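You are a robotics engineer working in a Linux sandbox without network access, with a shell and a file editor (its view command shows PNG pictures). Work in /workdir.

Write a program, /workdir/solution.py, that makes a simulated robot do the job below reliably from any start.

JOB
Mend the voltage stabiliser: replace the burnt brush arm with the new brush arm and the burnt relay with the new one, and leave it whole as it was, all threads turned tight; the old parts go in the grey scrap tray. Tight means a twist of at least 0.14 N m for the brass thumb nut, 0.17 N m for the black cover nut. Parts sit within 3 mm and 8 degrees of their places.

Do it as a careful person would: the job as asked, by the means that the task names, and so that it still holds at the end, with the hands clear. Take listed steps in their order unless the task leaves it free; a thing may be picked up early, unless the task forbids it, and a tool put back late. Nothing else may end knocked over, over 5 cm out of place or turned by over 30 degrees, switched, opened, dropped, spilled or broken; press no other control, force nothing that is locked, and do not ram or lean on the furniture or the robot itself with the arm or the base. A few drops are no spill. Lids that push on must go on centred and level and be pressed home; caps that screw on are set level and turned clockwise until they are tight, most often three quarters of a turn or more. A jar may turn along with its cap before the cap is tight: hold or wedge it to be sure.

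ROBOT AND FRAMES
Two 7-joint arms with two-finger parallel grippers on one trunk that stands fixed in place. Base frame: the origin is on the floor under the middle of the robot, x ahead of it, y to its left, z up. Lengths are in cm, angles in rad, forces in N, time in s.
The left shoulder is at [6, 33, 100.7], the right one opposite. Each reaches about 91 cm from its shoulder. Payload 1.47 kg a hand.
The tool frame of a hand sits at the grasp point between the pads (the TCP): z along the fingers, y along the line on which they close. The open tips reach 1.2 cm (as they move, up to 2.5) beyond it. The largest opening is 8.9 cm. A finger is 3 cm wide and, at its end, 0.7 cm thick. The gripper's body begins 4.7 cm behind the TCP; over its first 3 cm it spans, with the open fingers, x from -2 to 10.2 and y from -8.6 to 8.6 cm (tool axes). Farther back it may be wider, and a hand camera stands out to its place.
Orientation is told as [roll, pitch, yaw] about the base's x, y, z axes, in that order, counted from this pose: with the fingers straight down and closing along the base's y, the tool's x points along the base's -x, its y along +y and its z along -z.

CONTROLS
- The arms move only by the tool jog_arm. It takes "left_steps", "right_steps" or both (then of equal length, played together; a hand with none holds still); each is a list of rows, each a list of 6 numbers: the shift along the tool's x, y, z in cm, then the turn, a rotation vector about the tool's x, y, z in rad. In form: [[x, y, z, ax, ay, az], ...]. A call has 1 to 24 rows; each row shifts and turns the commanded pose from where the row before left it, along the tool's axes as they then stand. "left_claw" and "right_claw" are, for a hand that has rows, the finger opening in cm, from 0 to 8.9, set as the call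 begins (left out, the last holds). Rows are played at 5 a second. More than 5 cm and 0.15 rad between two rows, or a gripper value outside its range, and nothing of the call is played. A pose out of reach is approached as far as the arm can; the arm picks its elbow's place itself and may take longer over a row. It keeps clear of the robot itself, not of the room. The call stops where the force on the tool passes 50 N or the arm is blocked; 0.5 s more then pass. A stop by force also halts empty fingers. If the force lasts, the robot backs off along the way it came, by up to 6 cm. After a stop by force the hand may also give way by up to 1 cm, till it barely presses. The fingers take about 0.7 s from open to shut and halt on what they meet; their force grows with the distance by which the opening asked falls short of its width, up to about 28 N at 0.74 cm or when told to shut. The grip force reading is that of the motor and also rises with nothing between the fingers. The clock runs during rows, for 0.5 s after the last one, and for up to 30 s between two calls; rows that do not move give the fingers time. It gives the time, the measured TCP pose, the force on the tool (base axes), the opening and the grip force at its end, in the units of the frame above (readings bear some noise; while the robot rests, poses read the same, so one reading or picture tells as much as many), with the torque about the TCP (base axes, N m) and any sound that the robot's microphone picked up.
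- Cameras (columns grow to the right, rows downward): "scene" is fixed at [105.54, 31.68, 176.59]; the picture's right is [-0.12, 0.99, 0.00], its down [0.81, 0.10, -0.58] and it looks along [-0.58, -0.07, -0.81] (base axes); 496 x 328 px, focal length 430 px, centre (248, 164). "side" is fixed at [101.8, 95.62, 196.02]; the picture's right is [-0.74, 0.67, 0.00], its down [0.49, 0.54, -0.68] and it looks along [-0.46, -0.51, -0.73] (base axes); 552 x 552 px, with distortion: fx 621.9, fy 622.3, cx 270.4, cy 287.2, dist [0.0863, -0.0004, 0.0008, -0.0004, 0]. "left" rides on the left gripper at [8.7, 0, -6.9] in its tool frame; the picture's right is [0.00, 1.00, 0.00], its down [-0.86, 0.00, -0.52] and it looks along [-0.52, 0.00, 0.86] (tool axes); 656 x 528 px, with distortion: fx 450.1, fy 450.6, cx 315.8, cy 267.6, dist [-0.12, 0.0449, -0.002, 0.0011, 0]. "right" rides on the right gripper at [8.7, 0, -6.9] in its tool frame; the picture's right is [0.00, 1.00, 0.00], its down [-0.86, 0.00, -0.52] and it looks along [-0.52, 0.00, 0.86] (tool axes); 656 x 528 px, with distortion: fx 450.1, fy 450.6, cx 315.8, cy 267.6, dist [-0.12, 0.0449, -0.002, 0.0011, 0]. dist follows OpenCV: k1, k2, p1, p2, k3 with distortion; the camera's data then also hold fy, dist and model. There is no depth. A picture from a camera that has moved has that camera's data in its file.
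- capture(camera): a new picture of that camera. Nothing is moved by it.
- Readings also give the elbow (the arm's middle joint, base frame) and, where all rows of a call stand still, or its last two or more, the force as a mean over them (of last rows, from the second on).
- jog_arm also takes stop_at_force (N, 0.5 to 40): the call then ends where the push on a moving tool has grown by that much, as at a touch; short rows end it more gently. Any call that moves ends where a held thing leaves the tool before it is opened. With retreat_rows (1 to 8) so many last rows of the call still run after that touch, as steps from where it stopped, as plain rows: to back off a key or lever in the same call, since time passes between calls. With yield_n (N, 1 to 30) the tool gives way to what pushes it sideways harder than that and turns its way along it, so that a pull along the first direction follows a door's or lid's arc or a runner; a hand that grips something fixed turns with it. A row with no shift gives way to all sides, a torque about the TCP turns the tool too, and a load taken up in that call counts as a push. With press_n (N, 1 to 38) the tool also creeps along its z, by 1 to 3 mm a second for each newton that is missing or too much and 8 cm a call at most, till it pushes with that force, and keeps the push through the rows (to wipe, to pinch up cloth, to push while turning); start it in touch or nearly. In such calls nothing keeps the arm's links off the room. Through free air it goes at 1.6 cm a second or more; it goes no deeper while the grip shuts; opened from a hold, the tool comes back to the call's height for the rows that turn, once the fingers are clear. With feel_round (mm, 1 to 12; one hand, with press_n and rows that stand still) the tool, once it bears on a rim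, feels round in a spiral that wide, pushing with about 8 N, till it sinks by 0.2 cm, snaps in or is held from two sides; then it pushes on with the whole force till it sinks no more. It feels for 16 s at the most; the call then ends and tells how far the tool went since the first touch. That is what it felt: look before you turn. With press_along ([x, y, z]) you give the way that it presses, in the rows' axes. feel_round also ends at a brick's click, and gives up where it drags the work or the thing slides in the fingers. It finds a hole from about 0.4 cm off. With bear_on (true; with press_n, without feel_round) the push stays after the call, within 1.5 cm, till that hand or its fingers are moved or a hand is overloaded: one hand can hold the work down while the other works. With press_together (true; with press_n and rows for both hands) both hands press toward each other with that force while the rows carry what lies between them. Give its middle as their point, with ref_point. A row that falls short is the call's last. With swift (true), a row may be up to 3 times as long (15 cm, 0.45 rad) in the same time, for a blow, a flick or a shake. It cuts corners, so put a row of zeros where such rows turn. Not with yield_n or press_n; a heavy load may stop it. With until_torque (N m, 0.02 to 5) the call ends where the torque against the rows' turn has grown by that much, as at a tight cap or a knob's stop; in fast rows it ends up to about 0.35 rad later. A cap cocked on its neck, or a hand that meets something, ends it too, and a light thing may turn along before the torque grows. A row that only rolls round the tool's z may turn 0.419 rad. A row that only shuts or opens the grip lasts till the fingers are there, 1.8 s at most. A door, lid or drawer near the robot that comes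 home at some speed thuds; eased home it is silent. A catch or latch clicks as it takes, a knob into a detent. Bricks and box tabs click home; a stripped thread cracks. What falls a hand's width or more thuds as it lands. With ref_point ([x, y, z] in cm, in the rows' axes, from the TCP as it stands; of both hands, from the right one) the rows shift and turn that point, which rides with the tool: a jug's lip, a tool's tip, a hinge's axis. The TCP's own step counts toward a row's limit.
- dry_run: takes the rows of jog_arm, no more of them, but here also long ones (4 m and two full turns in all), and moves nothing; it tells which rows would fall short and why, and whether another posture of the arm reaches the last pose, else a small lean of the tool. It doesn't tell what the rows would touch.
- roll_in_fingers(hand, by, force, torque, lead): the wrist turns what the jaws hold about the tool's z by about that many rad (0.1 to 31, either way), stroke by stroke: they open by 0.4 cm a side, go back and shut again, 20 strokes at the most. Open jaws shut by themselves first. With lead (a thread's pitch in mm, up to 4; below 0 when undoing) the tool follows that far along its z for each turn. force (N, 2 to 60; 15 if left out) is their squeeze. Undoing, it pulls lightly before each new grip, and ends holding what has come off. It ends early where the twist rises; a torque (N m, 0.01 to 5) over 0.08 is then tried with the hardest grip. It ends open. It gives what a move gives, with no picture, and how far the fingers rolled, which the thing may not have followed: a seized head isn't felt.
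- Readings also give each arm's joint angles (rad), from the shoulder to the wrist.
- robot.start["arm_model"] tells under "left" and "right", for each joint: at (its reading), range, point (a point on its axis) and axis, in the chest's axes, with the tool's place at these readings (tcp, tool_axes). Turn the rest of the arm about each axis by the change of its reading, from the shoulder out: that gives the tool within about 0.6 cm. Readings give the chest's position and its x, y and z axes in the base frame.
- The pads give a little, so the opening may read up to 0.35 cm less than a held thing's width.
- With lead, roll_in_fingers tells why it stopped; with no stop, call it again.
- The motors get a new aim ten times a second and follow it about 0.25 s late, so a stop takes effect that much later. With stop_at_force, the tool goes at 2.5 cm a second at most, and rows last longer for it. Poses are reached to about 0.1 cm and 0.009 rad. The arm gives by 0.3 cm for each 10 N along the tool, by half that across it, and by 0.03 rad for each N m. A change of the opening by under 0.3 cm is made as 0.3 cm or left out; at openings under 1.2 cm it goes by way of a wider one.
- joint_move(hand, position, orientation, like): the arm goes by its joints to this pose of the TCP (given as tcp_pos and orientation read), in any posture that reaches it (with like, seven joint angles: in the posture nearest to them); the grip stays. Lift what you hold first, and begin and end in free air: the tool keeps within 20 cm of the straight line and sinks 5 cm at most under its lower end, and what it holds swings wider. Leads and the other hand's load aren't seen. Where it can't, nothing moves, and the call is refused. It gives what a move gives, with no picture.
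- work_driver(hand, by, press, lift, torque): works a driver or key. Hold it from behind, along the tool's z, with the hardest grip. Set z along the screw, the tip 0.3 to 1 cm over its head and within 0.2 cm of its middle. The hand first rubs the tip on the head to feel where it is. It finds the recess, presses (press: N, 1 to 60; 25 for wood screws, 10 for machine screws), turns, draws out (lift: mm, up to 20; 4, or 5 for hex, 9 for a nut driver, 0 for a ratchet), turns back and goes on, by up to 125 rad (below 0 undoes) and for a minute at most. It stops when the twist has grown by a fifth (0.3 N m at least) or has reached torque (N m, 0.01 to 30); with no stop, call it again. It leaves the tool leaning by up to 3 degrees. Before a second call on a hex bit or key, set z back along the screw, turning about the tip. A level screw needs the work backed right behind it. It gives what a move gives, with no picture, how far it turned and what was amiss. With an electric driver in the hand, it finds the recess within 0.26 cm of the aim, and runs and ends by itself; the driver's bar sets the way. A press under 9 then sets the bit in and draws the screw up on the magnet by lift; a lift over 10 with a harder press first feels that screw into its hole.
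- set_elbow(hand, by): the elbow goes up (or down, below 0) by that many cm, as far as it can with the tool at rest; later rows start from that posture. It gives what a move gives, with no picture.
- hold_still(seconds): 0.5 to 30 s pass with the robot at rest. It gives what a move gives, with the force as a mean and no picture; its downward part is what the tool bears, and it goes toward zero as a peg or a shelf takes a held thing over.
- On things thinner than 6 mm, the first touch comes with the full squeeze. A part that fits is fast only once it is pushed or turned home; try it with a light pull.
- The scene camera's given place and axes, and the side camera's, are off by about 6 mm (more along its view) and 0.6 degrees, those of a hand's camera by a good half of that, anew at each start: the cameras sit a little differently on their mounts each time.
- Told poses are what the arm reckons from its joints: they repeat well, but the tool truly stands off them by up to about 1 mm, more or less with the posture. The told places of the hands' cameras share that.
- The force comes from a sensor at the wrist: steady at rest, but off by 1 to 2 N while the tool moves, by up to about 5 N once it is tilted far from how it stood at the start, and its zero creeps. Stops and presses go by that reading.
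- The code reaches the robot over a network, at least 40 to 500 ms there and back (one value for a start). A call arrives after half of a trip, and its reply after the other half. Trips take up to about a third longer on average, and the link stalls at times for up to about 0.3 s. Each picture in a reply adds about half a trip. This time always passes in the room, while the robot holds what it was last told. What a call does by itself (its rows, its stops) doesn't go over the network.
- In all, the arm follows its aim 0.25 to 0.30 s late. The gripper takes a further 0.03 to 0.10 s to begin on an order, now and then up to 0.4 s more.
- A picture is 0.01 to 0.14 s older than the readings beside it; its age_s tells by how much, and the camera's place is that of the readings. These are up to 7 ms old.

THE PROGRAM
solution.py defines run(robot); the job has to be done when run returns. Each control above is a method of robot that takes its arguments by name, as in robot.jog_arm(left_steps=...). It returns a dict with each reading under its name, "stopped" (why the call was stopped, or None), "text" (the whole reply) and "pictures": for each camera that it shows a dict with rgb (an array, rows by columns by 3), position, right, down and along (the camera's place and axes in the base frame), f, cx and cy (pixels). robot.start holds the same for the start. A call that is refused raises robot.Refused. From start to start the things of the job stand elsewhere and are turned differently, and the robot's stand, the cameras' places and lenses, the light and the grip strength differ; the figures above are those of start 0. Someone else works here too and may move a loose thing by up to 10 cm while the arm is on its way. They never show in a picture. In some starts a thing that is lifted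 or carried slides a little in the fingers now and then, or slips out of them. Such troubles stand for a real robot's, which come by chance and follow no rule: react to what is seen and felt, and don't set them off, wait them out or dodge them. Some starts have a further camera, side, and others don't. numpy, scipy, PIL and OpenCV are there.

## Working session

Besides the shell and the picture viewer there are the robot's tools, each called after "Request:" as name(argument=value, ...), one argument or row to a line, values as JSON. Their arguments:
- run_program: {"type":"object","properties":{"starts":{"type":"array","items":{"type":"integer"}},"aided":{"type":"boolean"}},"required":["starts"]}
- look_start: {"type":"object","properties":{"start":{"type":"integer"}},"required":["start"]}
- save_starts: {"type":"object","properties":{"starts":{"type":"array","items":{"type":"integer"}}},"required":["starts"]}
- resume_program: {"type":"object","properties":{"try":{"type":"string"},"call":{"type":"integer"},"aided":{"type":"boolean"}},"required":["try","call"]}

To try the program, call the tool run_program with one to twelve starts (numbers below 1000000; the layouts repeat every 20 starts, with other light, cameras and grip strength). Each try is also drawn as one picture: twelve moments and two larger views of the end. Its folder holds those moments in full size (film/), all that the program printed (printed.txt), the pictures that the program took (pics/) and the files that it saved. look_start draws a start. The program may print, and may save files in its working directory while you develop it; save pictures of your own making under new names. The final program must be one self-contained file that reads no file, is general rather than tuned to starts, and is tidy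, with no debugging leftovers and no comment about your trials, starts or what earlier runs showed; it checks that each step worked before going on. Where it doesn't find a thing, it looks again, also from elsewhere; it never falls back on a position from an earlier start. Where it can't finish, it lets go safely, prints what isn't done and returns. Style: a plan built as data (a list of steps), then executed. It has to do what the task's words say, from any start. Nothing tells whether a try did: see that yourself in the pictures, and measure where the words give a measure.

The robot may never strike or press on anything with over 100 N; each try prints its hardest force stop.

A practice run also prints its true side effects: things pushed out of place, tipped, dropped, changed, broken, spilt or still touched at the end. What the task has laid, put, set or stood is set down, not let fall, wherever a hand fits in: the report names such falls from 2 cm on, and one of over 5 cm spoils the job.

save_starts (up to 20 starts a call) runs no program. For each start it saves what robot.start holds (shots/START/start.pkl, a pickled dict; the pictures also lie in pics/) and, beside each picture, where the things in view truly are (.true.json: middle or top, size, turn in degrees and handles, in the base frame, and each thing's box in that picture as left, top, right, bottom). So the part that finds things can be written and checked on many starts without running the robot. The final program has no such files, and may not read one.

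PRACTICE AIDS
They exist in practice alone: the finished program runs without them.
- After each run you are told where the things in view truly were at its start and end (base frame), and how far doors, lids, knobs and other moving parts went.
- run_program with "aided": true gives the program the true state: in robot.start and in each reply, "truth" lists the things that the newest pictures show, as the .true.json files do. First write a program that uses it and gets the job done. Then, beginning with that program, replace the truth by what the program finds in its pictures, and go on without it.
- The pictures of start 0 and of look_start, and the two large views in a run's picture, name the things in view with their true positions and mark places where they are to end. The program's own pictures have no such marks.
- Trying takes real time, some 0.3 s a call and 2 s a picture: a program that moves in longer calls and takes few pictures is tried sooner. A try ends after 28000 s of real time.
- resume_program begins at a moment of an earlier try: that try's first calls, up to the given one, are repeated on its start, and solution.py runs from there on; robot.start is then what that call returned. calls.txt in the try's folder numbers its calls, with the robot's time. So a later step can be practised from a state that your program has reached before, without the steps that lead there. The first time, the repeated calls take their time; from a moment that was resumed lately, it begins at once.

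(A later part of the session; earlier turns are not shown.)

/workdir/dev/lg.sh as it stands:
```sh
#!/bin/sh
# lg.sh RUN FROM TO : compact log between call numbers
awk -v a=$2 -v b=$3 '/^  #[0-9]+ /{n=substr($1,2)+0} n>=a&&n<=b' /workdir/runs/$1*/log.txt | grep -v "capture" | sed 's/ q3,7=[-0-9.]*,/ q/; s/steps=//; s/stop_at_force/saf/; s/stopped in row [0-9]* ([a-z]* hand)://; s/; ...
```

```bash
cd /workdir; grep -n "TRUE new brush arm\|^STEP\|^TROUBLE" runs/045_start338/log.txt | cut -c1-130 | head -50; sh dev/lg.sh 045_start338 308 400 190 | grep -v "look_at>travel\|match chassis\|match cover\|cpu\|tray\|tare" | cut -c1-160 | head -70
```

```text
4:STEP 9 ('scrap', 'burnt arm') call 269 t526.0 level 75.94 mount [-0.2236, -0.2798, -0.1941, -0.0007, 0.0007, -0.0004]
8:       TRUE new brush arm 43.4 -2.3 77.6 -76.0 0
37:TROUBLE there is no way to grip the burnt arm @ run>attempt>scrap>fetch>any_grips>__init__
73:TROUBLE there is no way to grip the burnt arm @ run>attempt>scrap>fetch>any_grips>__init__
89:       TRUE new brush arm 43.4 -2.3 77.6 -77.0 0
104:       TRUE new brush arm 40.1 46.9 76.6 160.0 9
149:STEP 10 ('put_on', 'new arm') call 359 t696.7 level 75.94 mount [-0.2236, -0.2798, -0.1941, -0.0007, 0.0007, -0.0004]
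185:       TRUE new brush arm 40.1 46.9 76.6 159.0 9
198:       TRUE new brush arm 40.0 46.8 78.4 -69.0 90
230:       TRUE new brush arm 40.0 46.8 78.5 -160.0 90
245:       TRUE new brush arm 39.9 46.8 76.6 111.0 9
274:       TRUE new brush arm 39.9 46.9 76.6 110.0 9
287:       TRUE new brush arm 40.1 46.8 78.4 -69.0 90
365:       TRUE new brush arm 40.0 46.8 78.5 -159.0 90
376:       TRUE new brush arm 39.9 47.1 76.8 111.0 180
415:       TRUE new brush arm 50.4 62.6 76.8 -145.0 90
438:       TRUE new brush arm 50.5 62.6 76.8 -145.0 90
449:       TRUE new brush arm 40.0 47.4 76.6 -162.0 9
493:       TRUE new brush arm 40.1 46.7 78.4 -65.0 90
536:       TRUE new brush arm 40.1 46.7 78.5 25.0 90
544:TROUBLE the new arm cannot be held the right way @ <module>>run>attempt>put_on>present>fetch_for_seat
551:       TRUE new brush arm 40.0 46.8 76.8 111.0 180
588:TROUBLE the left hand did not get through @ stand_up>park>set_down>descend>travel>arrive
641:TROUBLE the left hand did not get through @ withdraw>park>set_down>descend>travel>arrive
 TRUE new relay 57.8 49.0 78.0 -29.0 0
 match burnt arm n5 (48.85,-4.89,77.44 y140.6 t171.6) -> (48.82,-4.87,77.44 y140.4 t171.6) mid[47.59, -3.84, 77.17] g0.80
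TROUBLE there is no way to grip the burnt arm @ run>attempt>scrap>fetch>any_grips>__init__
PRINT Trying again, because there is no way to grip the burnt arm.
 #309 t627.9 recover 3:[0] > p[47.6,-3.82,88.23] F[0.0,-0.52,0.26] Tz0.02 w7.0 q-0.532 
 #310 t629.9 recover>feel 7:[-0.01,0,-3.0] saf=15 > p[47.67,-3.85,91.35] F[-0.3,-0.4,-0.3] Tz0.01 w7.0 q-0.552 
 match new arm n5 (43.18,-0.83,77.34 y-76.4 t0.0) -> (43.18,-0.84,77.34 y-76.4 t0.0) mid[43.54, -2.35, 77.84] g0.95
 #313 t633.7 descend>travel 3:[-1.29,-0.06,5.32,0,0,0.02] claw=2.2 > p[43.13,-1.13,83.46] F[-0.1,-0.9,-0.1] Tz0.02 w2.21 q-0.391 
 match new arm n5 (43.18,-0.84,77.34 y-76.4 t0.0) -> (43.14,-0.84,77.34 y-76.5 t0.0) mid[43.5, -2.34, 77.84] g0.88
 #315 t634.9 reach>move 2:[-0.06,0.01,0] > p[43.1,-1.08,83.45] F[-0.3,-0.4,0.1] Tz0.02 w2.21 q-0.405 
 #316 t637.3 reach>feel 9:[-0.01,-0.02,3.3,0.01,0,-0.0] saf=6 > p[43.13,-1.03,80.07] F[0.0,-0.4,0.4] Tz0.02 w2.21 q-0.358 
 #317 t638.1 reach>settle 1:[0.03,0.03,-0.08] > p[43.14,-1.07,80.21] F[-0.1,-0.1,0.1] Tz0.01 w2.21 q-0.344 
 #318 t639.0 reach>settle 1:[0,0.02,0.04,0,0,0.01] > p[43.11,-1.07,80.2] F[-0.1,-0.4,0.3] Tz0.02 w2.21 q-0.358 
 #319 t640.0 shut_on>claw 1:[0] claw=0.0 > p[43.12,-1.08,80.21] F[-0.06,-0.46,0.27] Tz0.02 w1.6 q-0.358 
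 TRUE new brush arm 43.4 -2.3 77.6 -77.0 0
 match new arm n4 (43.18,-0.80,77.36 y-76.6 t0.3) -> (43.18,-0.78,77.30 y-76.6 t0.2) mid[43.53, -2.29, 77.8] g0.51
 #321 t641.6 lift_out>feel 4:[0.01,0,-1.2] saf=9 > p[43.12,-1.1,81.37] F[0.0,-0.3,-0.3] Tz0.0 w1.6 q-0.372 
 #322 t643.0 travel>move 3:[0.01,0,-1.85] > p[43.07,-1.1,83.18] F[0.0,-0.4,0.0] Tz0.01 w1.6 q-0.396 
 #323 t648.4 descend>travel 24:[4.71,-22.54,-5.67,0,0,-3.3] > p[41.59,36.95,88.84] F[-0.1,-0.4,-0.2] Tz0.02 w1.6 q1.758 
 #324 t650.4 descend>travel 7:[7.1,5.95,4.28,0,0,-0.83] > p[41.21,46.46,84.64] F[0.0,-0.4,-0.1] Tz0.02 w1.6 q2.396 
 #325 t652.5 descend>feel 7:[0.05,-0.03,3.05,0.01,0,-0.0] saf=7 > p[41.18,46.45,81.51] F[0.6,0.0,-0.1] Tz0.02 w1.6 q2.409 
 #327 t655.5 set_down>feel 6:[0.08,-0.02,1.65] saf=4 > p[41.16,46.47,79.89] F[0.0,-0.5,0.0] Tz0.01 w1.6 q2.426 
 #328 t657.5 set_down>feel 24:[0.01,0,2.8] saf=3.0 > p[41.18,46.46,79.36] F[-0.2,-0.6,0.8] Tz0.02 w1.6 q2.436 STOP 
 #329 t658.6 let_go>claw 1:[0] claw=2.2 > p[41.17,46.46,79.36] F[-0.2,-0.58,0.25] Tz0.01 w2.21 q2.445 
 #330 t659.6 travel>move 2:[0,0,-1.16] > p[41.14,46.47,80.53] F[-0.2,-0.4,-0.1] Tz0.01 w2.21 q2.429 
 #331 t661.3 travel>move 5:[0.01,-0.01,-6.79] > p[41.11,46.5,87.3] F[-0.2,-0.3,0.0] Tz0.0 w2.21 q2.379 
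 TRUE new brush arm 40.1 46.9 76.6 160.0 9
 match burnt arm n5 (48.82,-4.87,77.44 y140.4 t171.6) -> (48.85,-4.91,77.44 y140.4 t171.6) mid[47.62, -3.88, 77.17] g0.89
 #334 t670.1 descend>travel 16:[-0.71,-1.06,4.45,-0.19,0.14,1.97] claw=2.2 > p[46.82,-3.22,83.48] F[0.4,-0.4,-0.3] Tz0.01 w2.16 q0.644 
 #335 t671.1 descend>feel 2:[-0.16,0.11,0.5] saf=7 > p[46.7,-3.36,82.91] F[0.4,-0.9,0.1] Tz0.03 w2.16 q0.661 
 match burnt arm n5 (48.85,-4.91,77.44 y140.4 t171.6) -> (48.85,-4.91,77.44 y140.6 t171.6) mid[47.61, -3.89, 77.17] g0.82
 #337 t672.3 reach>move 2:[0.03,-0.05,0.01,0,0,-0.01] > p[46.74,-3.32,82.9] F[0.1,-0.6,0.0] Tz0.03 w2.16 q0.681 
 #338 t674.8 reach>feel 9:[-0.87,0.02,3.09,-0.01,-0.01,0.0] saf=6 > p[46.78,-3.34,79.96] F[-0.2,-0.4,3.6] Tz0.04 w2.16 q0.726 
 #339 t675.6 reach>settle 1:[-0.09,-0.01,0.25,0,0.01,0.0] > p[46.84,-3.33,79.95] F[-0.9,0.4,8.6] Tz0.03 w2.16 q0.74 
 #340 t676.4 reach>settle 1:[-0.09,0.03,0.16,0,-0.01,0.0] > p[46.81,-3.38,79.94] F[-0.2,1.2,10.4] Tz0.05 w2.16 q0.744 
 #341 t677.3 reach>settle 1:[-0.08,-0.01,0.13] > p[46.86,-3.32,79.92] F[-1.2,2.5,14.0] Tz0.09 w2.21 q0.747 
 #342 t678.3 shut_on>claw 1:[0] claw=0.0 > p[46.97,-3.41,79.92] F[0.13,1.33,12.95] Tz0.01 w1.6 q0.731 
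 TRUE burnt brush arm 47.7 -4.0 77.0 139.0 9
 match burnt arm n4 (48.92,-4.84,77.46 y140.5 t172.1) -> (48.95,-4.85,76.56 y140.6 t161.2) mid[47.69, -3.81, 76.58] g0.58
 #344 t679.9 lift_out>feel 4:[0.34,-0.01,-1.15] saf=9 > p[46.67,-3.21,80.39] F[0.2,-0.7,-0.4] Tz0.02 w1.6 q0.705 
 TRUE burnt brush arm 47.3 -3.8 77.4 140.0 9
 match burnt arm n4 (48.51,-4.69,76.97 y140.5 t160.4) -> (48.56,-4.74,77.28 y140.4 t165.7) mid[47.31, -3.7, 77.18] g0.56
 match burnt arm n4 (48.51,-4.69,76.97 y140.5 t160.4) -> (48.56,-4.74,77.28 y140.4 t165.7) mid[47.31, -3.7, 77.18] g0.56
 GRASP burnt arm [-0.17 0. 0.57] [ 0.11 0. -0.14] 5.3 
 #346 t681.3 travel>move 3:[0.56,-0.01,-2.01] > p[46.68,-3.2,82.43] F[0.1,-0.8,-0.4] Tz0.03 w1.6 q0.656 
 TRUE burnt brush arm 46.7 -17.4 88.1 128.0 25
 #349 t685.1 descend>travel 4:[-2.16,-0.51,6.51] > p[45.76,-15.33,84.68] F[0.5,-0.4,0.1] Tz0.01 w1.6 q0.398 
 TRUE burnt brush arm 45.8 -15.4 81.6 128.0 25
 #351 t686.6 descend>travel 3:[4.13,1.07,0.46] > p[47.51,-19.16,84.21] F[0.0,-0.4,0.1] Tz0.02 w1.6 q0.354 
 #352 t687.8 descend>feel 3:[0.05,0.02,1.43] saf=7 > p[47.52,-19.31,82.76] F[-0.1,-0.7,-0.1] Tz0.0 w1.6 q0.36 
 #354 t690.9 set_down>feel 6:[-0.08,-0.05,1.7] saf=4 > p[47.57,-19.2,81.09] F[-0.1,-0.6,-0.2] Tz0.02 w1.6 q0.365 
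 #355 t692.8 set_down>feel 24:[-0.02,0.03,2.81] saf=3.0 > p[47.54,-19.22,80.71] F[-0.1,-0.3,0.8] Tz0.01 w1.6 q0.363 STOP 
 #356 t693.8 let_go>claw 1:[0] claw=2.2 > p[47.54,-19.23,80.7] F[-0.1,-0.36,0.37] Tz0.01 w2.23 q0.363 
 #357 t695.2 travel>move 4:[-0.02,-0.01,-3.66] > p[47.47,-19.2,84.4] F[0.0,-0.2,0.1] Tz0.0 w2.23 q0.346 
 TRUE burnt brush arm 47.8 -19.7 77.0 130.0 9
 match burnt arm n20 (48.74,-20.77,75.94 y130.0 t0.0) -> (48.77,-20.68,75.94 y129.2 t12.3) mid[47.86, -19.6, 76.76] g0.92
 match burnt arm n8 (48.77,-20.68,75.94 y129.2 t12.3) -> (48.77,-20.68,75.94 y129.2 t12.3) mid[47.86, -19.6, 76.76] g0.92
STEP 10 ('put_on', 'new arm') call 359 t696.7 level 75.94
 match new arm n20 (41.95,46.73,76.69 y170.0 t0.0) -> (41.77,46.28,77.23 y160.4 t172.3) mid[40.28, 46.85, 76.9] g0.77
 match new arm n8 (41.77,46.28,77.23 y160.4 t172.3) -> (41.77,46.28,77.23 y160.4 t172.3) mid[40.28, 46.85, 76.9] g0.78
 match new arm n8 (41.77,46.28,77.23 y160.4 t172.3) -> (41.77,46.28,77.00 y159.7 t171.1) mid[40.26, 46.84, 76.75] g0.88
 #375 t737.6 descend>travel 24:[0.44,-0.21,3.13,-0.11,0.09,-3.35] claw=2.7 > p[40.27,46.72,85.69] F[0.2,-0.6,-0.1] Tz0.02 w2.68 q1.281 
 #376 t739.2 descend>travel 5:[0.52,-0.29,2.53,-0.01,-0.04,-0.56] claw=2.7 > p[40.31,46.71,83.1] F[0.4,-0.5,-0.1] Tz0.03 w2.68 q1.719 
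 #377 t740.2 descend>feel 2:[0.21,0.06,0.78] saf=7 > p[40.35,46.74,82.35] F[0.3,-0.5,-0.1] Tz0.05 w2.68 q1.709 
 match new arm n5 (41.77,46.28,77.00 y159.7 t171.1) -> (41.78,46.30,77.00 y159.6 t171.1) mid[40.28, 46.86, 76.75] g0.75
 #379 t741.4 reach>move 2:[0.05,0.03,-0.02] > p[40.33,46.85,82.35] F[0.5,-0.8,-0.2] Tz0.04 w2.68 q1.707 
 #380 t743.9 reach>feel 9:[0.92,-0.06,3.23] saf=6 > p[40.36,46.72,78.99] F[0.6,-0.6,-0.3] Tz0.03 w2.68 q1.719 
 #381 t744.7 reach>settle 1:[0.07,0.05,-0.02] > p[40.32,46.82,78.98] F[0.7,-0.3,-0.2] Tz0.01 w2.68 q1.679 
 #382 t745.5 reach>settle 1:[0,-0.02,-0.01,0,0.01,0.0] > p[40.25,46.79,78.99] F[0.3,-0.6,-0.2] Tz0.04 w2.68 q1.712 
 #383 t746.5 shut_on>claw 1:[0] claw=0.0 > p[40.25,46.8,78.99] F[0.22,-0.59,-0.15] Tz0.03 w1.63 q1.712 
```

```bash
cd /workdir; wc -l src/*.py; cat src/b_vision.py
```

```text
   173 src/a_head.py
   502 src/b_vision.py
   127 src/c_things.py
   196 src/d_hand.py
   122 src/d_room.py
   392 src/e_bench.py
   718 src/f_job.py
  2230 total


# ---------------------------------------------------------------- pictures


def ramp(value, low, high):
    return np.clip((value - low) / (high - low), 0, 1)


def cue_picture(name, rgb):
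    """How much each pixel looks like a material, from 0 to 1."""
    r, g, b = cv2.split(rgb)
    total = r + g + b
    warm, yellow = (r - g) / (total + 40), (g - b) / (total + 40)
    if name == "red":
        return ramp(warm - 1.5 * np.maximum(yellow, 0), 0.02, 0.2)
    if name == "green":
        return ramp(np.minimum(-warm, yellow + 0.05), 0.03, 0.12)
    if name == "yellow":
        return ramp(np.minimum(yellow, 2 * warm + 0.16), 0.08, 0.16)
    if name == "brass":
        return np.maximum(cue_picture("yellow", rgb), ramp(g / g.max(), 0.93, 0.99) * ramp(yellow, 0.0, 0.03))
    if name == "brown":
        tint = warm + yellow
        ground = cv2.resize(median_filter(tint[::8, ::8], 25), tint.shape[::-1])
        return ramp(tint - np.clip(ground, -0.02, 0.08), 0.03, 0.11) * ramp(tint, 0.29, 0.24)
    if name == "cool":
        return ramp(warm + yellow, 0.06, 0.0) * ramp(-warm, 0.1, 0.05)
    if name == "white":
        return ramp(total, 180, 360) * ramp(np.abs(warm), 0.06, 0.03) * ramp(np.abs(yellow - 0.015), 0.06, 0.035)
    if name == "soot":
        return ramp(yellow, 0.04, 0.018) * ramp(warm, -0.005, 0.02) * ramp(warm, 0.14, 0.09) * ramp(total, 600, 350)
    if name == "wood":
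        return ramp(warm + yellow, 0.02, 0.05) * ramp(warm, 0.2, 0.15) * ramp(total, 420, 340)
    raise KeyError(name)


def block(x, y, z, gap=np.inf):
    """Points on a box that is given by its three ranges: its corners, and more if they are too far apart."""
    lines = [np.linspace(r[0], r[-1], max(len(r), int(np.ptp(r) / gap) + 2)) for r in (x, y, z)]
    points = np.stack(np.meshgrid(*lines, indexing="ij"), -1).reshape(-1, 3)
    return points[((points == points[0]) | (points == points[-1])).any(1)]


def drum(x, y, z, radius, count=16):
    """Points on the rims of an upright cylinder."""
    a = np.arange(count) * 2 * np.pi / count
    return np.array([[x + radius * np.cos(t), y + radius * np.sin(t), h] for t in a for h in z])


def tip_reach(opening):
    """How far the finger tips stand beyond the TCP."""
    return float(np.interp(opening, [0, 1.3, 2.3, 3.5, 5, 7, 8.9], [2.5, 2.55, 2.56, 2.5, 2.33, 1.9, 1.25]))


def finger_blocks(opening, side):
    """Convex bodies, in tool axes, that enclose one finger and its link."""
    tip, inner = tip_reach(opening), opening / 2
    pad = block((-1.6, 1.6), side * (inner + np.array([-0.03, 0.8])), (tip + 0.1, tip - 4.2))
    back = block((-1.6, 1.6), side * (inner + np.array([0.3, 1.5])), (tip - 1.2, tip - 4.2))
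    joint = block((-1.9, 1.9), side * (inner + np.array([0.3, 2.3])), (tip - 3.3, tip - 4.2))
    link = block((-1.9, 1.9), side * (inner + np.array([0.3, 4.6])), (-4.7,))
    return pad, back, np.r_[joint, link]


class View:
    """One picture with its camera; `mount` corrects the camera's told place, and `gain` its colours."""

    def __init__(self, picture, mount=None, gain=1.0):
        self.rgb = np.minimum(np.asarray(picture["rgb"]) * gain, 255.0 * np.min(gain)).astype(np.float32)
        u, _, vt = np.linalg.svd(np.array([picture[k] for k in ("right", "down", "along")], float).T)
        self.told = Pose(picture["position"], u @ vt)
        self.focal = np.array([picture["f"], picture.get("fy", picture["f"])])
        self.centre = np.array([picture["cx"], picture["cy"]])
        self.dist = np.array(picture.get("dist", np.zeros(5)), float)
        self.mount = np.zeros(6) if mount is None else mount
        self.tool = None
        self.cues = {}
        self.clear = np.zeros(self.rgb.shape[:2], np.uint8)
        self.clear[3:-3, 3:-3] = 1

    @property
    def camera(self):
        return self.told.nudged(self.mount)

    def hide(self, corners):
        """Leaves out the part of the picture that a convex body covers."""
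        cv2.fillConvexPoly(self.clear, cv2.convexHull(self.project(corners).astype(np.int32)), 0)
        return self

    def hide_fingers(self, tool, opening):
        self.tool = tool
        for side in (-1, 1):
            for corners in finger_blocks(opening, side):
                self.hide(tool @ corners)
        return self

    def project(self, points, camera=None):
        camera = camera or self.camera
        local = (points - camera.p) @ camera.R
        depth = np.maximum(local[..., 2], 0.5)
        x, y = np.clip(local[..., 0] / depth, -1.3, 1.3), np.clip(local[..., 1] / depth, -1.3, 1.3)
        k1, k2, p1, p2, k3 = self.dist
        r2 = x * x + y * y
        gain = 1 + r2 * (k1 + r2 * (k2 + r2 * k3))
        bent = [x * gain + 2 * p1 * x * y + p2 * (r2 + 2 * x * x),
                y * gain + 2 * p2 * x * y + p1 * (r2 + 2 * y * y)]
        return np.stack(bent, -1) * self.focal + self.centre

    def cue(self, name):
        """The picture of a material; "-name" gives its opposite."""
        if name not in self.cues:
            self.cues[name] = (1 - self.cue(name[1:]) if name[0] == "-"
                               else cue_picture(name, cv2.GaussianBlur(self.rgb, (0, 0), 0.8)))
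        return self.cues[name]

    @staticmethod
    def sample(picture, pixels):
        grid = pixels.reshape(-1, 2).astype(np.float32)
        grid = np.pad(grid, ((0, 1024 - len(grid) % 1024), (0, 0))).reshape(-1, 1024, 2)
        values = cv2.remap(picture, grid, None, cv2.INTER_LINEAR, borderMode=cv2.BORDER_REPLICATE)
        values = values.reshape(-1, *picture.shape[2:])[:pixels.size // 2]
        return values.reshape(pixels.shape[:-1] + picture.shape[2:])

    def sees(self, pixels):
        return self.sample(self.clear, pixels) > 0

    def materials(self, cues, pixels):
        """For each sample (the last axis but one), how much its pixel looks like its material."""
        values = np.zeros(pixels.shape[:-1])
        for cue in set(cues) - {""}:
            values[..., cues == cue] = self.sample(self.cue(cue), pixels[..., cues == cue, :])
        return values


# ---------------------------------------------------------------- edge models


class Samples:
    """Points on a thing, each with a tangent, the side that is outside, and a material.

    On an edge, the material is the one that lies inside ("": any contrast). A sample counts only
    while both its `facing` directions face the camera, and never behind one of the `solids`.
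    """

    def __init__(self, *pieces, solids=()):
        self.pieces, self.solids = pieces, solids
        self.points, self.tangents, self.outward, self.facing, self.cue = (
            np.concatenate(column) for column in zip(*pieces))

    def shown(self, view, pose, shifts=np.zeros(3)):
        eye = pose.inverse() @ view.camera.p
        eyes = eye - shifts @ pose.R
        shown = True
        for facing in self.facing.swapaxes(0, 1):
            shown = shown & (eyes @ facing.T >= np.sum(self.points * facing, 1))
        for corners in self.solids:
            ends = (corners[[0, -1], None] - self.points) / (eye - self.points + 1e-9)
            enters, leaves = ends.min(0).max(1), ends.max(0).min(1)
            shown &= (enters > leaves) | (enters < 0.01)
        return shown


def spots(cue, points, facing=0.0, also=0.0, tangent=0.0, outward=0.0):
    points = np.array(points, float)

    def each(v):
        return np.broadcast_to(np.array(v, float), points.shape)

    return (points, each(tangent), each(outward), np.stack([each(facing), each(also)], 1),
            np.array([cue] * len(points), object))


def line(a, b, gap):
    """Points between two ends, and their direction."""
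    a, b = np.array(a, float), np.array(b, float)
    span = length(b - a)
    margin = min(0.12 / span, 0.2)
    return a + np.linspace(margin, 1 - margin, max(3, int(span / gap)))[:, None] * (b - a), (b - a) / span


def spokes(count, offset=0.5):
    """Level unit vectors all round."""
    a = (np.arange(count) + offset) * 2 * np.pi / count
    return np.c_[np.cos(a), np.sin(a), 0 * a]


def edge(a, b, outward, cue="", facing=0.0, gap=0.2):
    points, tangent = line(a, b, gap)
    return spots(cue, points, facing, 0.0, tangent, outward)


def rectangle(x, y, z, cue="", facing=0, gap=0.2, corner=0.0):
    """A level rectangle; with `facing` 1 only its near sides count, with -1 its far sides."""
    (x0, x1), (y0, y1) = x, y
    sides = [((x0 + corner, y0), (x1 - corner, y0), (0, -1, 0)), ((x0 + corner, y1), (x1 - corner, y1), (0, 1, 0)),
             ((x0, y0 + corner), (x0, y1 - corner), (-1, 0, 0)), ((x1, y0 + corner), (x1, y1 - corner), (1, 0, 0))]
    return [edge((*a, z), (*b, z), out, cue, facing * np.array(out), gap) for a, b, out in sides]


def circle(x, y, z, radius, cue="", facing=0, count=32):
    """A level circle; with `facing` 1 only its near half counts, with -1 its far half."""
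    out = spokes(count)
    return spots(cue, [x, y, z] + radius * out, facing * out, 0.0, np.cross(UP, out), out)


def on_face(normal, *pieces):
    """The same samples, counting only while a face is turned towards the camera."""
    return [(p, t, o, np.stack([f[:, 0], np.broadcast_to(normal, p.shape)], 1), c) for p, t, o, f, c in pieces]


def ridge(points, tangent, one, other, cue, sharp=True):
    """Samples where two faces meet: an outline while only one is in view, and a crease while both are."""
    pieces = [spots(cue, points, s * one, -s * other, tangent, one + other) for s in (1, -1)]
    return pieces + [spots("", points, one, other, tangent, one + other)] * sharp


def box_ridges(ranges, cue, gap):
    pieces, axes = [], np.eye(3)
    for along, i, j in ((0, 1, 2), (1, 2, 0), (2, 0, 1)):
        for a, b in ((0, 0), (0, 1), (1, 0), (1, 1)):
            ends = [ranges[i][a] * axes[i] + ranges[j][b] * axes[j] + t * axes[along] for t in ranges[along]]
            pieces += ridge(*line(*ends, gap), (2 * a - 1) * axes[i], (2 * b - 1) * axes[j], cue)
    return pieces


def drum_ridges(radius, foot, top, cue, count):
    out = spokes(count)
    pieces = ridge(radius * out + foot * UP, np.cross(UP, out), -UP, out, cue)
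    pieces += ridge(radius * out + top * UP, np.cross(UP, out), UP, out, cue)
    for z in line(foot * UP, top * UP, 5.0 / count)[0]:
        pieces += ridge(radius * out + z, UP, spokes(count, 0), spokes(count, 1), cue, False)
    return pieces


def halo(pieces, inside, outside):
    """Marks of a material just inside the outline that some ridges make, and of its absence outside."""
    marks = []
    for points, tangents, outward, facing, cue in pieces:
        if cue[0]:
            outward = outward / np.linalg.norm(outward, axis=1)[:, None]
            marks += [(points - inside * outward, tangents, outward, facing, cue),
                      (points + outside * outward, tangents, outward, facing, "-" + cue)]
    return marks


def trace(view, edges, pose, reach):
    """Looks across each visible edge sample for the edge in the picture.

    Gives the samples' indices, the pixels found, the normals and the edges' strengths.
    """
    pixels = view.project(pose @ edges.points)
    index = np.flatnonzero(edges.shown(view, pose) & view.sees(pixels))
    if not len(index):
        return index, np.zeros((0, 2)), np.zeros((0, 2)), np.zeros(0)
    points, pixels, cues = edges.points[index], pixels[index], edges.cue[index]
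    along = view.project(pose @ (points + 0.05 * edges.tangents[index])) - pixels
    along /= np.linalg.norm(along, axis=1)[:, None] + 1e-9
    normals = along[:, ::-1] * [1, -1]
    outside = view.project(pose @ (points + 0.05 * edges.outward[index])) - pixels
    normals *= np.where(np.sum(normals * outside, 1) < 0, -1, 1)[:, None]
    offsets = np.arange(-reach - 2, reach + 2.01, 0.5)
    grid = pixels[:, None] + offsets[:, None] * normals[:, None]
    colours = sum(view.sample(view.rgb, grid + k * along[:, None]) for k in (-1.3, 0, 1.3)) / 3
    colours = gaussian_filter1d(colours, 1.2, axis=1)
    slope = np.linalg.norm(colours[:, 2:] - colours[:, :-2], axis=2)
    strength = slope / (np.linalg.norm(colours[:, 1:-1], axis=2) + 60)
    material = np.pad(view.materials(cues, grid.swapaxes(0, 1)).T, ((0, 0), (3, 3)), mode="edge")
    merit = np.minimum(strength, 0.1) + 0.1 * strength
    merit *= np.clip(0.25 + 1.5 * (material[:, :-8] - material[:, 8:]), 0, 1)
    peak = np.zeros_like(slope, bool)
    peak[:, 1:-1] = (slope[:, 1:-1] > slope[:, :-2]) & (slope[:, 1:-1] >= slope[:, 2:])
    inner = offsets[1:-1]
    merit *= peak * (np.abs(inner) <= reach) * view.sees(grid[:, 1:-1]) / (1 + (inner / reach) ** 2)
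    best = np.clip(merit.argmax(1), 1, len(inner) - 2)
    rows = np.arange(len(index))
    before, top, after = (slope[rows, best + k] for k in (-1, 0, 1))
    shift = inner[best] + 0.25 * np.clip((before - after) / np.minimum(before - 2 * top + after, -1e-6), -1, 1)
    weight = ramp(strength[rows, best], 0.008, 0.04) * (merit[rows, best] > 0)
    return index, pixels + shift[:, None] * normals, normals, weight


def fit(views, edges, pose, free=(0, 1, 5), reaches=(8, 5, 3, 2), axes=None, calibrate=False):
    """Moves an edge model onto the edges in the views.

    `free` lists the shifts (0 to 2) and turns (3 to 5) that may change, along the base's axes or
    the given ones. With `calibrate` the views' camera mount is corrected along with it.
    Gives the pose, how well edges support it (from 0 to 1, mostly by its least certain direction),
    and the share of the samples that is visible.
    """
    free = list(free)
    axes = np.eye(3) if axes is None else axes
    count = len(free) + 6 * calibrate
    scale = np.where(np.r_[free, np.arange(6 * calibrate)] < 3, 1.0, 0.1)

    def moved(x):
        step = np.zeros(6)
        step[free] = x[:len(free)]
        return Pose(pose.p + axes @ step[:3], rot(axes @ step[3:]) @ pose.R)

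    def misses(x):
        thing, gaps = moved(x), []
        for view, (index, found, normals, _) in zip(views, traces):
            camera = view.told.nudged(view.mount + (x[-6:] if calibrate else 0))
            gaps.append(np.sum(normals * (view.project(thing @ edges.points[index], camera) - found), 1))
        return np.concatenate(gaps)

    for reach in reaches:
        traces = [trace(view, edges, pose, reach) for view in views]
        strength = np.concatenate([t[3] for t in traces])
        if strength.sum() < 6:
            return pose, 0.0, 0.0
        base = misses(np.zeros(count))
        J = np.array([(misses(step) - base) / 1e-3 for step in np.diag(scale) * 1e-3]).T
        x = np.zeros(count)
        for spread in np.geomspace(reach, max(0.5, reach / 6), 6):
            weight = strength / (1 + ((base + J @ x) / spread) ** 2) ** 2
            x = -np.linalg.solve(J.T @ (J * weight[:, None]) + 2.0 * np.eye(count), J.T @ (weight * base))
        pose = moved(x * scale)
        if calibrate:
            views[0].mount += (x * scale)[-6:]
    hits = np.minimum(2 * strength, 1) * (np.abs(base + J @ x) < 1.2)
    J = J[:, [k for k, axis in enumerate(free) if k < 2 or axis == 5]]
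    total = J.T @ J
    total += 0.01 * np.diag(np.diag(total)) + 1e-6 * np.eye(len(total))
    total[:2, :2] += 0.004 * np.trace(total[:2, :2]) * np.eye(2)
    weakest = np.linalg.eigvals(np.linalg.solve(total, J.T @ (J * hits[:, None]))).real.min()
    visible = len(hits) / sum(edges.shown(view, pose).sum() for view in views)
    return pose, 0.7 * weakest + 0.3 * hits.mean(), visible


def support(views, edges, pose):
    """How many of a model's samples lie on an edge in the views, less a little for each one that does not."""
    total = 0.0
    for view in views:
        index, found, normals, strength = trace(view, edges, pose, 2)
        misses = np.sum(normals * (view.project(pose @ edges.points[index]) - found), 1)
        total += np.sum(np.minimum(2 * strength, 1) * (np.abs(misses) < 1.5) - 0.35)
    return total


def likeness(view, marks, pose, shifts=np.zeros((1, 3)), seen=0.0):
    """How well the materials match a thing at a pose and at shifts of it, from -1 to 1."""
    shown = marks.shown(view, pose, shifts)
    used = shown.any(0)
    shown, cues = shown[:, used], marks.cue[used]
    pixels = view.project(pose @ marks.points[used] + shifts[:, None])
    counted = view.sees(pixels) & shown
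    values = (2 * view.materials(cues, pixels) - 1) * counted
    scores = [(values[:, g].sum(1) + 0.2) / (np.maximum(counted[:, g].sum(1), seen * shown[:, g].sum(1)) + 0.5)
              for g in (cues == cue for cue in sorted(set(cues)))]
    return (np.mean(scores, 0) + np.min(scores, 0)) / 2


def best_two(values):
    """The mean of the two highest values along the first axis: a thing may be hidden in the other views."""
    return np.sort(values, 0)[-2:].mean(0)


def search(views, shape, places, turns, keep):
    """The likeliest poses of a thing, with its origin at one of the places and turned in one of the ways."""
    found = []
    for pose in turns:
        score = best_two([likeness(view, shape.marks, pose, places, 0.8) for view in views])
        found += [(score[k], pose.shifted(places[k])) for k in np.argsort(-score)[:max(8, 60 // len(turns))]]
    chosen = []
    for score, pose in sorted(found, key=lambda f: -f[0]):
        if score > 0 and all(pose.away(c) > shape.size / 4 or length(rotvec(c.R.T @ pose.R)) > 0.3 for c in chosen):
            chosen.append(pose)
        if len(chosen) == keep:
            break
    return chosen


def headings(shape, pose):
    """A pose turned about the vertical in small steps, as far as that makes the thing look different."""
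    period = shape.period if abs(pose.R[2, 2]) > 0.99 else 2 * np.pi
    return [pose.turned(yaw) for yaw in np.arange(0, max(period, 0.1) - 0.01, np.pi / 18)]


def ends_swapped(shape, pose, axis=UP):
    """A thing after half a turn about an axis through its middle."""
    R = rot(np.pi * axis) @ pose.R
    return Pose(pose @ shape.middle - R @ shape.middle, R)


def match(views, shape, starts, free=(0, 1, 5), slack=0.3, seen=0.3, axes=None, alike=(-0.6, 0.2)):
    """The best fit from some starting poses that are off by about `slack`, with its grade from 0 to 1.

    The grade drops where less than the share `seen` of the thing is in the pictures, and over the
    range `alike` of its likeness.
    """
    best = (None, 0.0)
    for start in starts:
        spins = shape.period == 0 and abs(start.R[2, 2]) > 0.9
        reach = np.clip(slack * views[0].focal[0] / length(views[0].camera.p - start.p), 3, 24)
        pose, share, visible = fit(views, shape.edges, start, [axis for axis in free if axis != 5 or not spins],
                                   np.geomspace(reach, 2, 5).round(), axes)
        looks = best_two([likeness(view, shape.marks, pose)[0] for view in views])
        grade = share * min(visible / seen, 1) * ramp(looks, *alike)
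        if grade > best[1] and abs(pose.p[2] - start.p[2]) < max(1.5 * slack, 1):
            best = (pose, grade)
    return best


def around(pose, by):
    """A pose and four others beside it."""
    return [pose.shifted([x, y, 0]) for x, y in ((0, 0), (by, 0), (-by, 0), (0, by), (0, -by))]


def lattice(span, step, heights=(0.0,)):
    steps = np.arange(-int(span / step), int(span / step) + 1) * step
    return np.stack(np.meshgrid(steps, steps, heights), -1).reshape(-1, 3)


NEARBY = lattice(0.8, 0.4, (-0.5, 0, 0.5))


def spot(view, shape, seed, span, free=(0, 1, 5), vacant=None):
    """The best fit of a thing that stands like a seed and within a span of it, at a place that is `vacant`."""
    shifts = lattice(span, shape.size / 9)
    shifts = shifts[view.sees(view.project(seed.p + shifts)) | (np.linalg.norm(shifts, axis=1) < 2 * shape.size)]
    if vacant:
        shifts = shifts[vacant(seed.p + shifts)]
    starts = search([view], shape, shifts, headings(shape, seed), 6) if len(shifts) else []
    starts += [ends_swapped(shape, start) for start in starts[:3] if shape.period > np.pi]
    pose, _ = match([view], shape, starts, free, shape.size / 6, 0.7, alike=(-0.2, 0.5))
    starts = around(pose, shape.size / 12) if pose else []
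    return match([view], shape, starts, free, shape.size / 12, 0.7, alike=(-0.2, 0.5))


def patches(views, cue, places, radius):
    """How much the views show a patch of a material, and of about a radius, at each of some places."""
    scores = []
    for view in views:
        pixels = view.project(places)
        blur = radius * view.focal[0] / length(view.camera.p - places.mean(0))
        near, far = (gaussian_filter(view.cue(cue)[::2, ::2], share * blur) for share in (0.5, 2))
        scores.append(view.sample(near - 0.8 * far, pixels / 2) * view.sees(pixels))
    return best_two(scores)


def blobs(views, shape, places, keep=10):
    """Places close around those of some places at which a small part may lie."""
    score, chosen = patches(views, shape.cue, places, 0.5), []
    while len(chosen) < keep and score.max() > 0.08:
        chosen.append(places[score.argmax()])
        score[np.linalg.norm(places - chosen[-1], axis=1) < 1.6] = 0
    return (np.reshape(chosen, (-1, 1, 3)) + NEARBY).reshape(-1, 3)


def hunt(views, shape, places):
    """The best fit of a part that lies on any of its sides, with its middle at one of the places."""
    starts = []
    for R in shape.rests if len(places) else ():
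        turns = [Pose(-pose.R @ shape.middle, pose.R) for pose in headings(shape, Pose(0 * UP, R))]
        starts += search(views, shape, places, turns, max(20 // len(shape.rests), 2))
    pose, _ = match(views, shape, starts, range(6), max(shape.size / 6, 0.45), 0.6, alike=(-0.2, 0.5))
    return refit(views, shape, pose) if pose else (None, 0.0)


def refit(views, shape, pose):
    """The best fit near a pose, with the part's ends and faces also tried the other way round."""
    best = partial(match, views, shape, free=range(6), seen=0.6, alike=(-0.2, 0.5))
    if shape.period:
        return best(around(pose, 0.2) + [ends_swapped(shape, pose, axis) for axis in pose.R.T])
    overturned = ends_swapped(shape, pose, pose.R[:, 0])
    fits = [best(around(start, 0.2) + [start.shifted(0.3 * s * start.R[:, 2]) for s in (1, -1)])
            for start in (pose, overturned)]
    return max(fits, key=lambda m: support(views, shape.edges, m[0]) if m[0] else -np.inf)


def lettering(view, face, pose):
    """The fine print on a grid of points that covers a thing's top; None if the view does not show it."""
    pixels = view.project(pose @ face)
    if unit(pose.inverse() @ view.camera.p - face.mean((0, 1)))[2] < 0.25 or view.sees(pixels).mean() < 0.9:
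        return None
    grey = view.sample(view.rgb, pixels).sum(2) + 30
    return cv2.GaussianBlur(grey, (0, 0), 1) / cv2.GaussianBlur(grey, (0, 0), 5) - 1


def right_way_round(views, shape, pose, face, label):
    """Of the poses in which a plain box looks the same, the one in which its top shows a known label."""
    def agreement(candidate):
        prints = [p for p in (lettering(view, face, candidate) for view in views) if p is not None]
        return max((cv2.matchTemplate(p, label[4:-4, 4:-4], cv2.TM_CCOEFF_NORMED).max() for p in prints), default=0.2)

    return max([pose] + [ends_swapped(shape, pose, axis) for axis in pose.R.T], key=agreement)


def finger_gain(view):
    """The gain for each colour that brings the fingers in a hand's view to a neutral dark grey."""
    fingers = cv2.erode(1 - view.clear, np.ones((35, 35), np.uint8)) > 0
    pixels = view.rgb[fingers]
    return 39 / pixels[pixels.sum(1) <= np.percentile(pixels.sum(1), 70)].mean(0)


def room_view(picture):
    """A view of a fixed camera, balanced on the floor and walls."""
    pixels = np.asarray(picture["rgb"], float).reshape(-1, 3)
    grey = pixels[(np.ptp(pixels, axis=1) < 0.2 * pixels.max(1)) & (pixels.max(1) > np.median(pixels.max(1)))]
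    return View(picture, gain=[166, 166, 176] / grey.mean(0) if len(grey) else 1.0)
```

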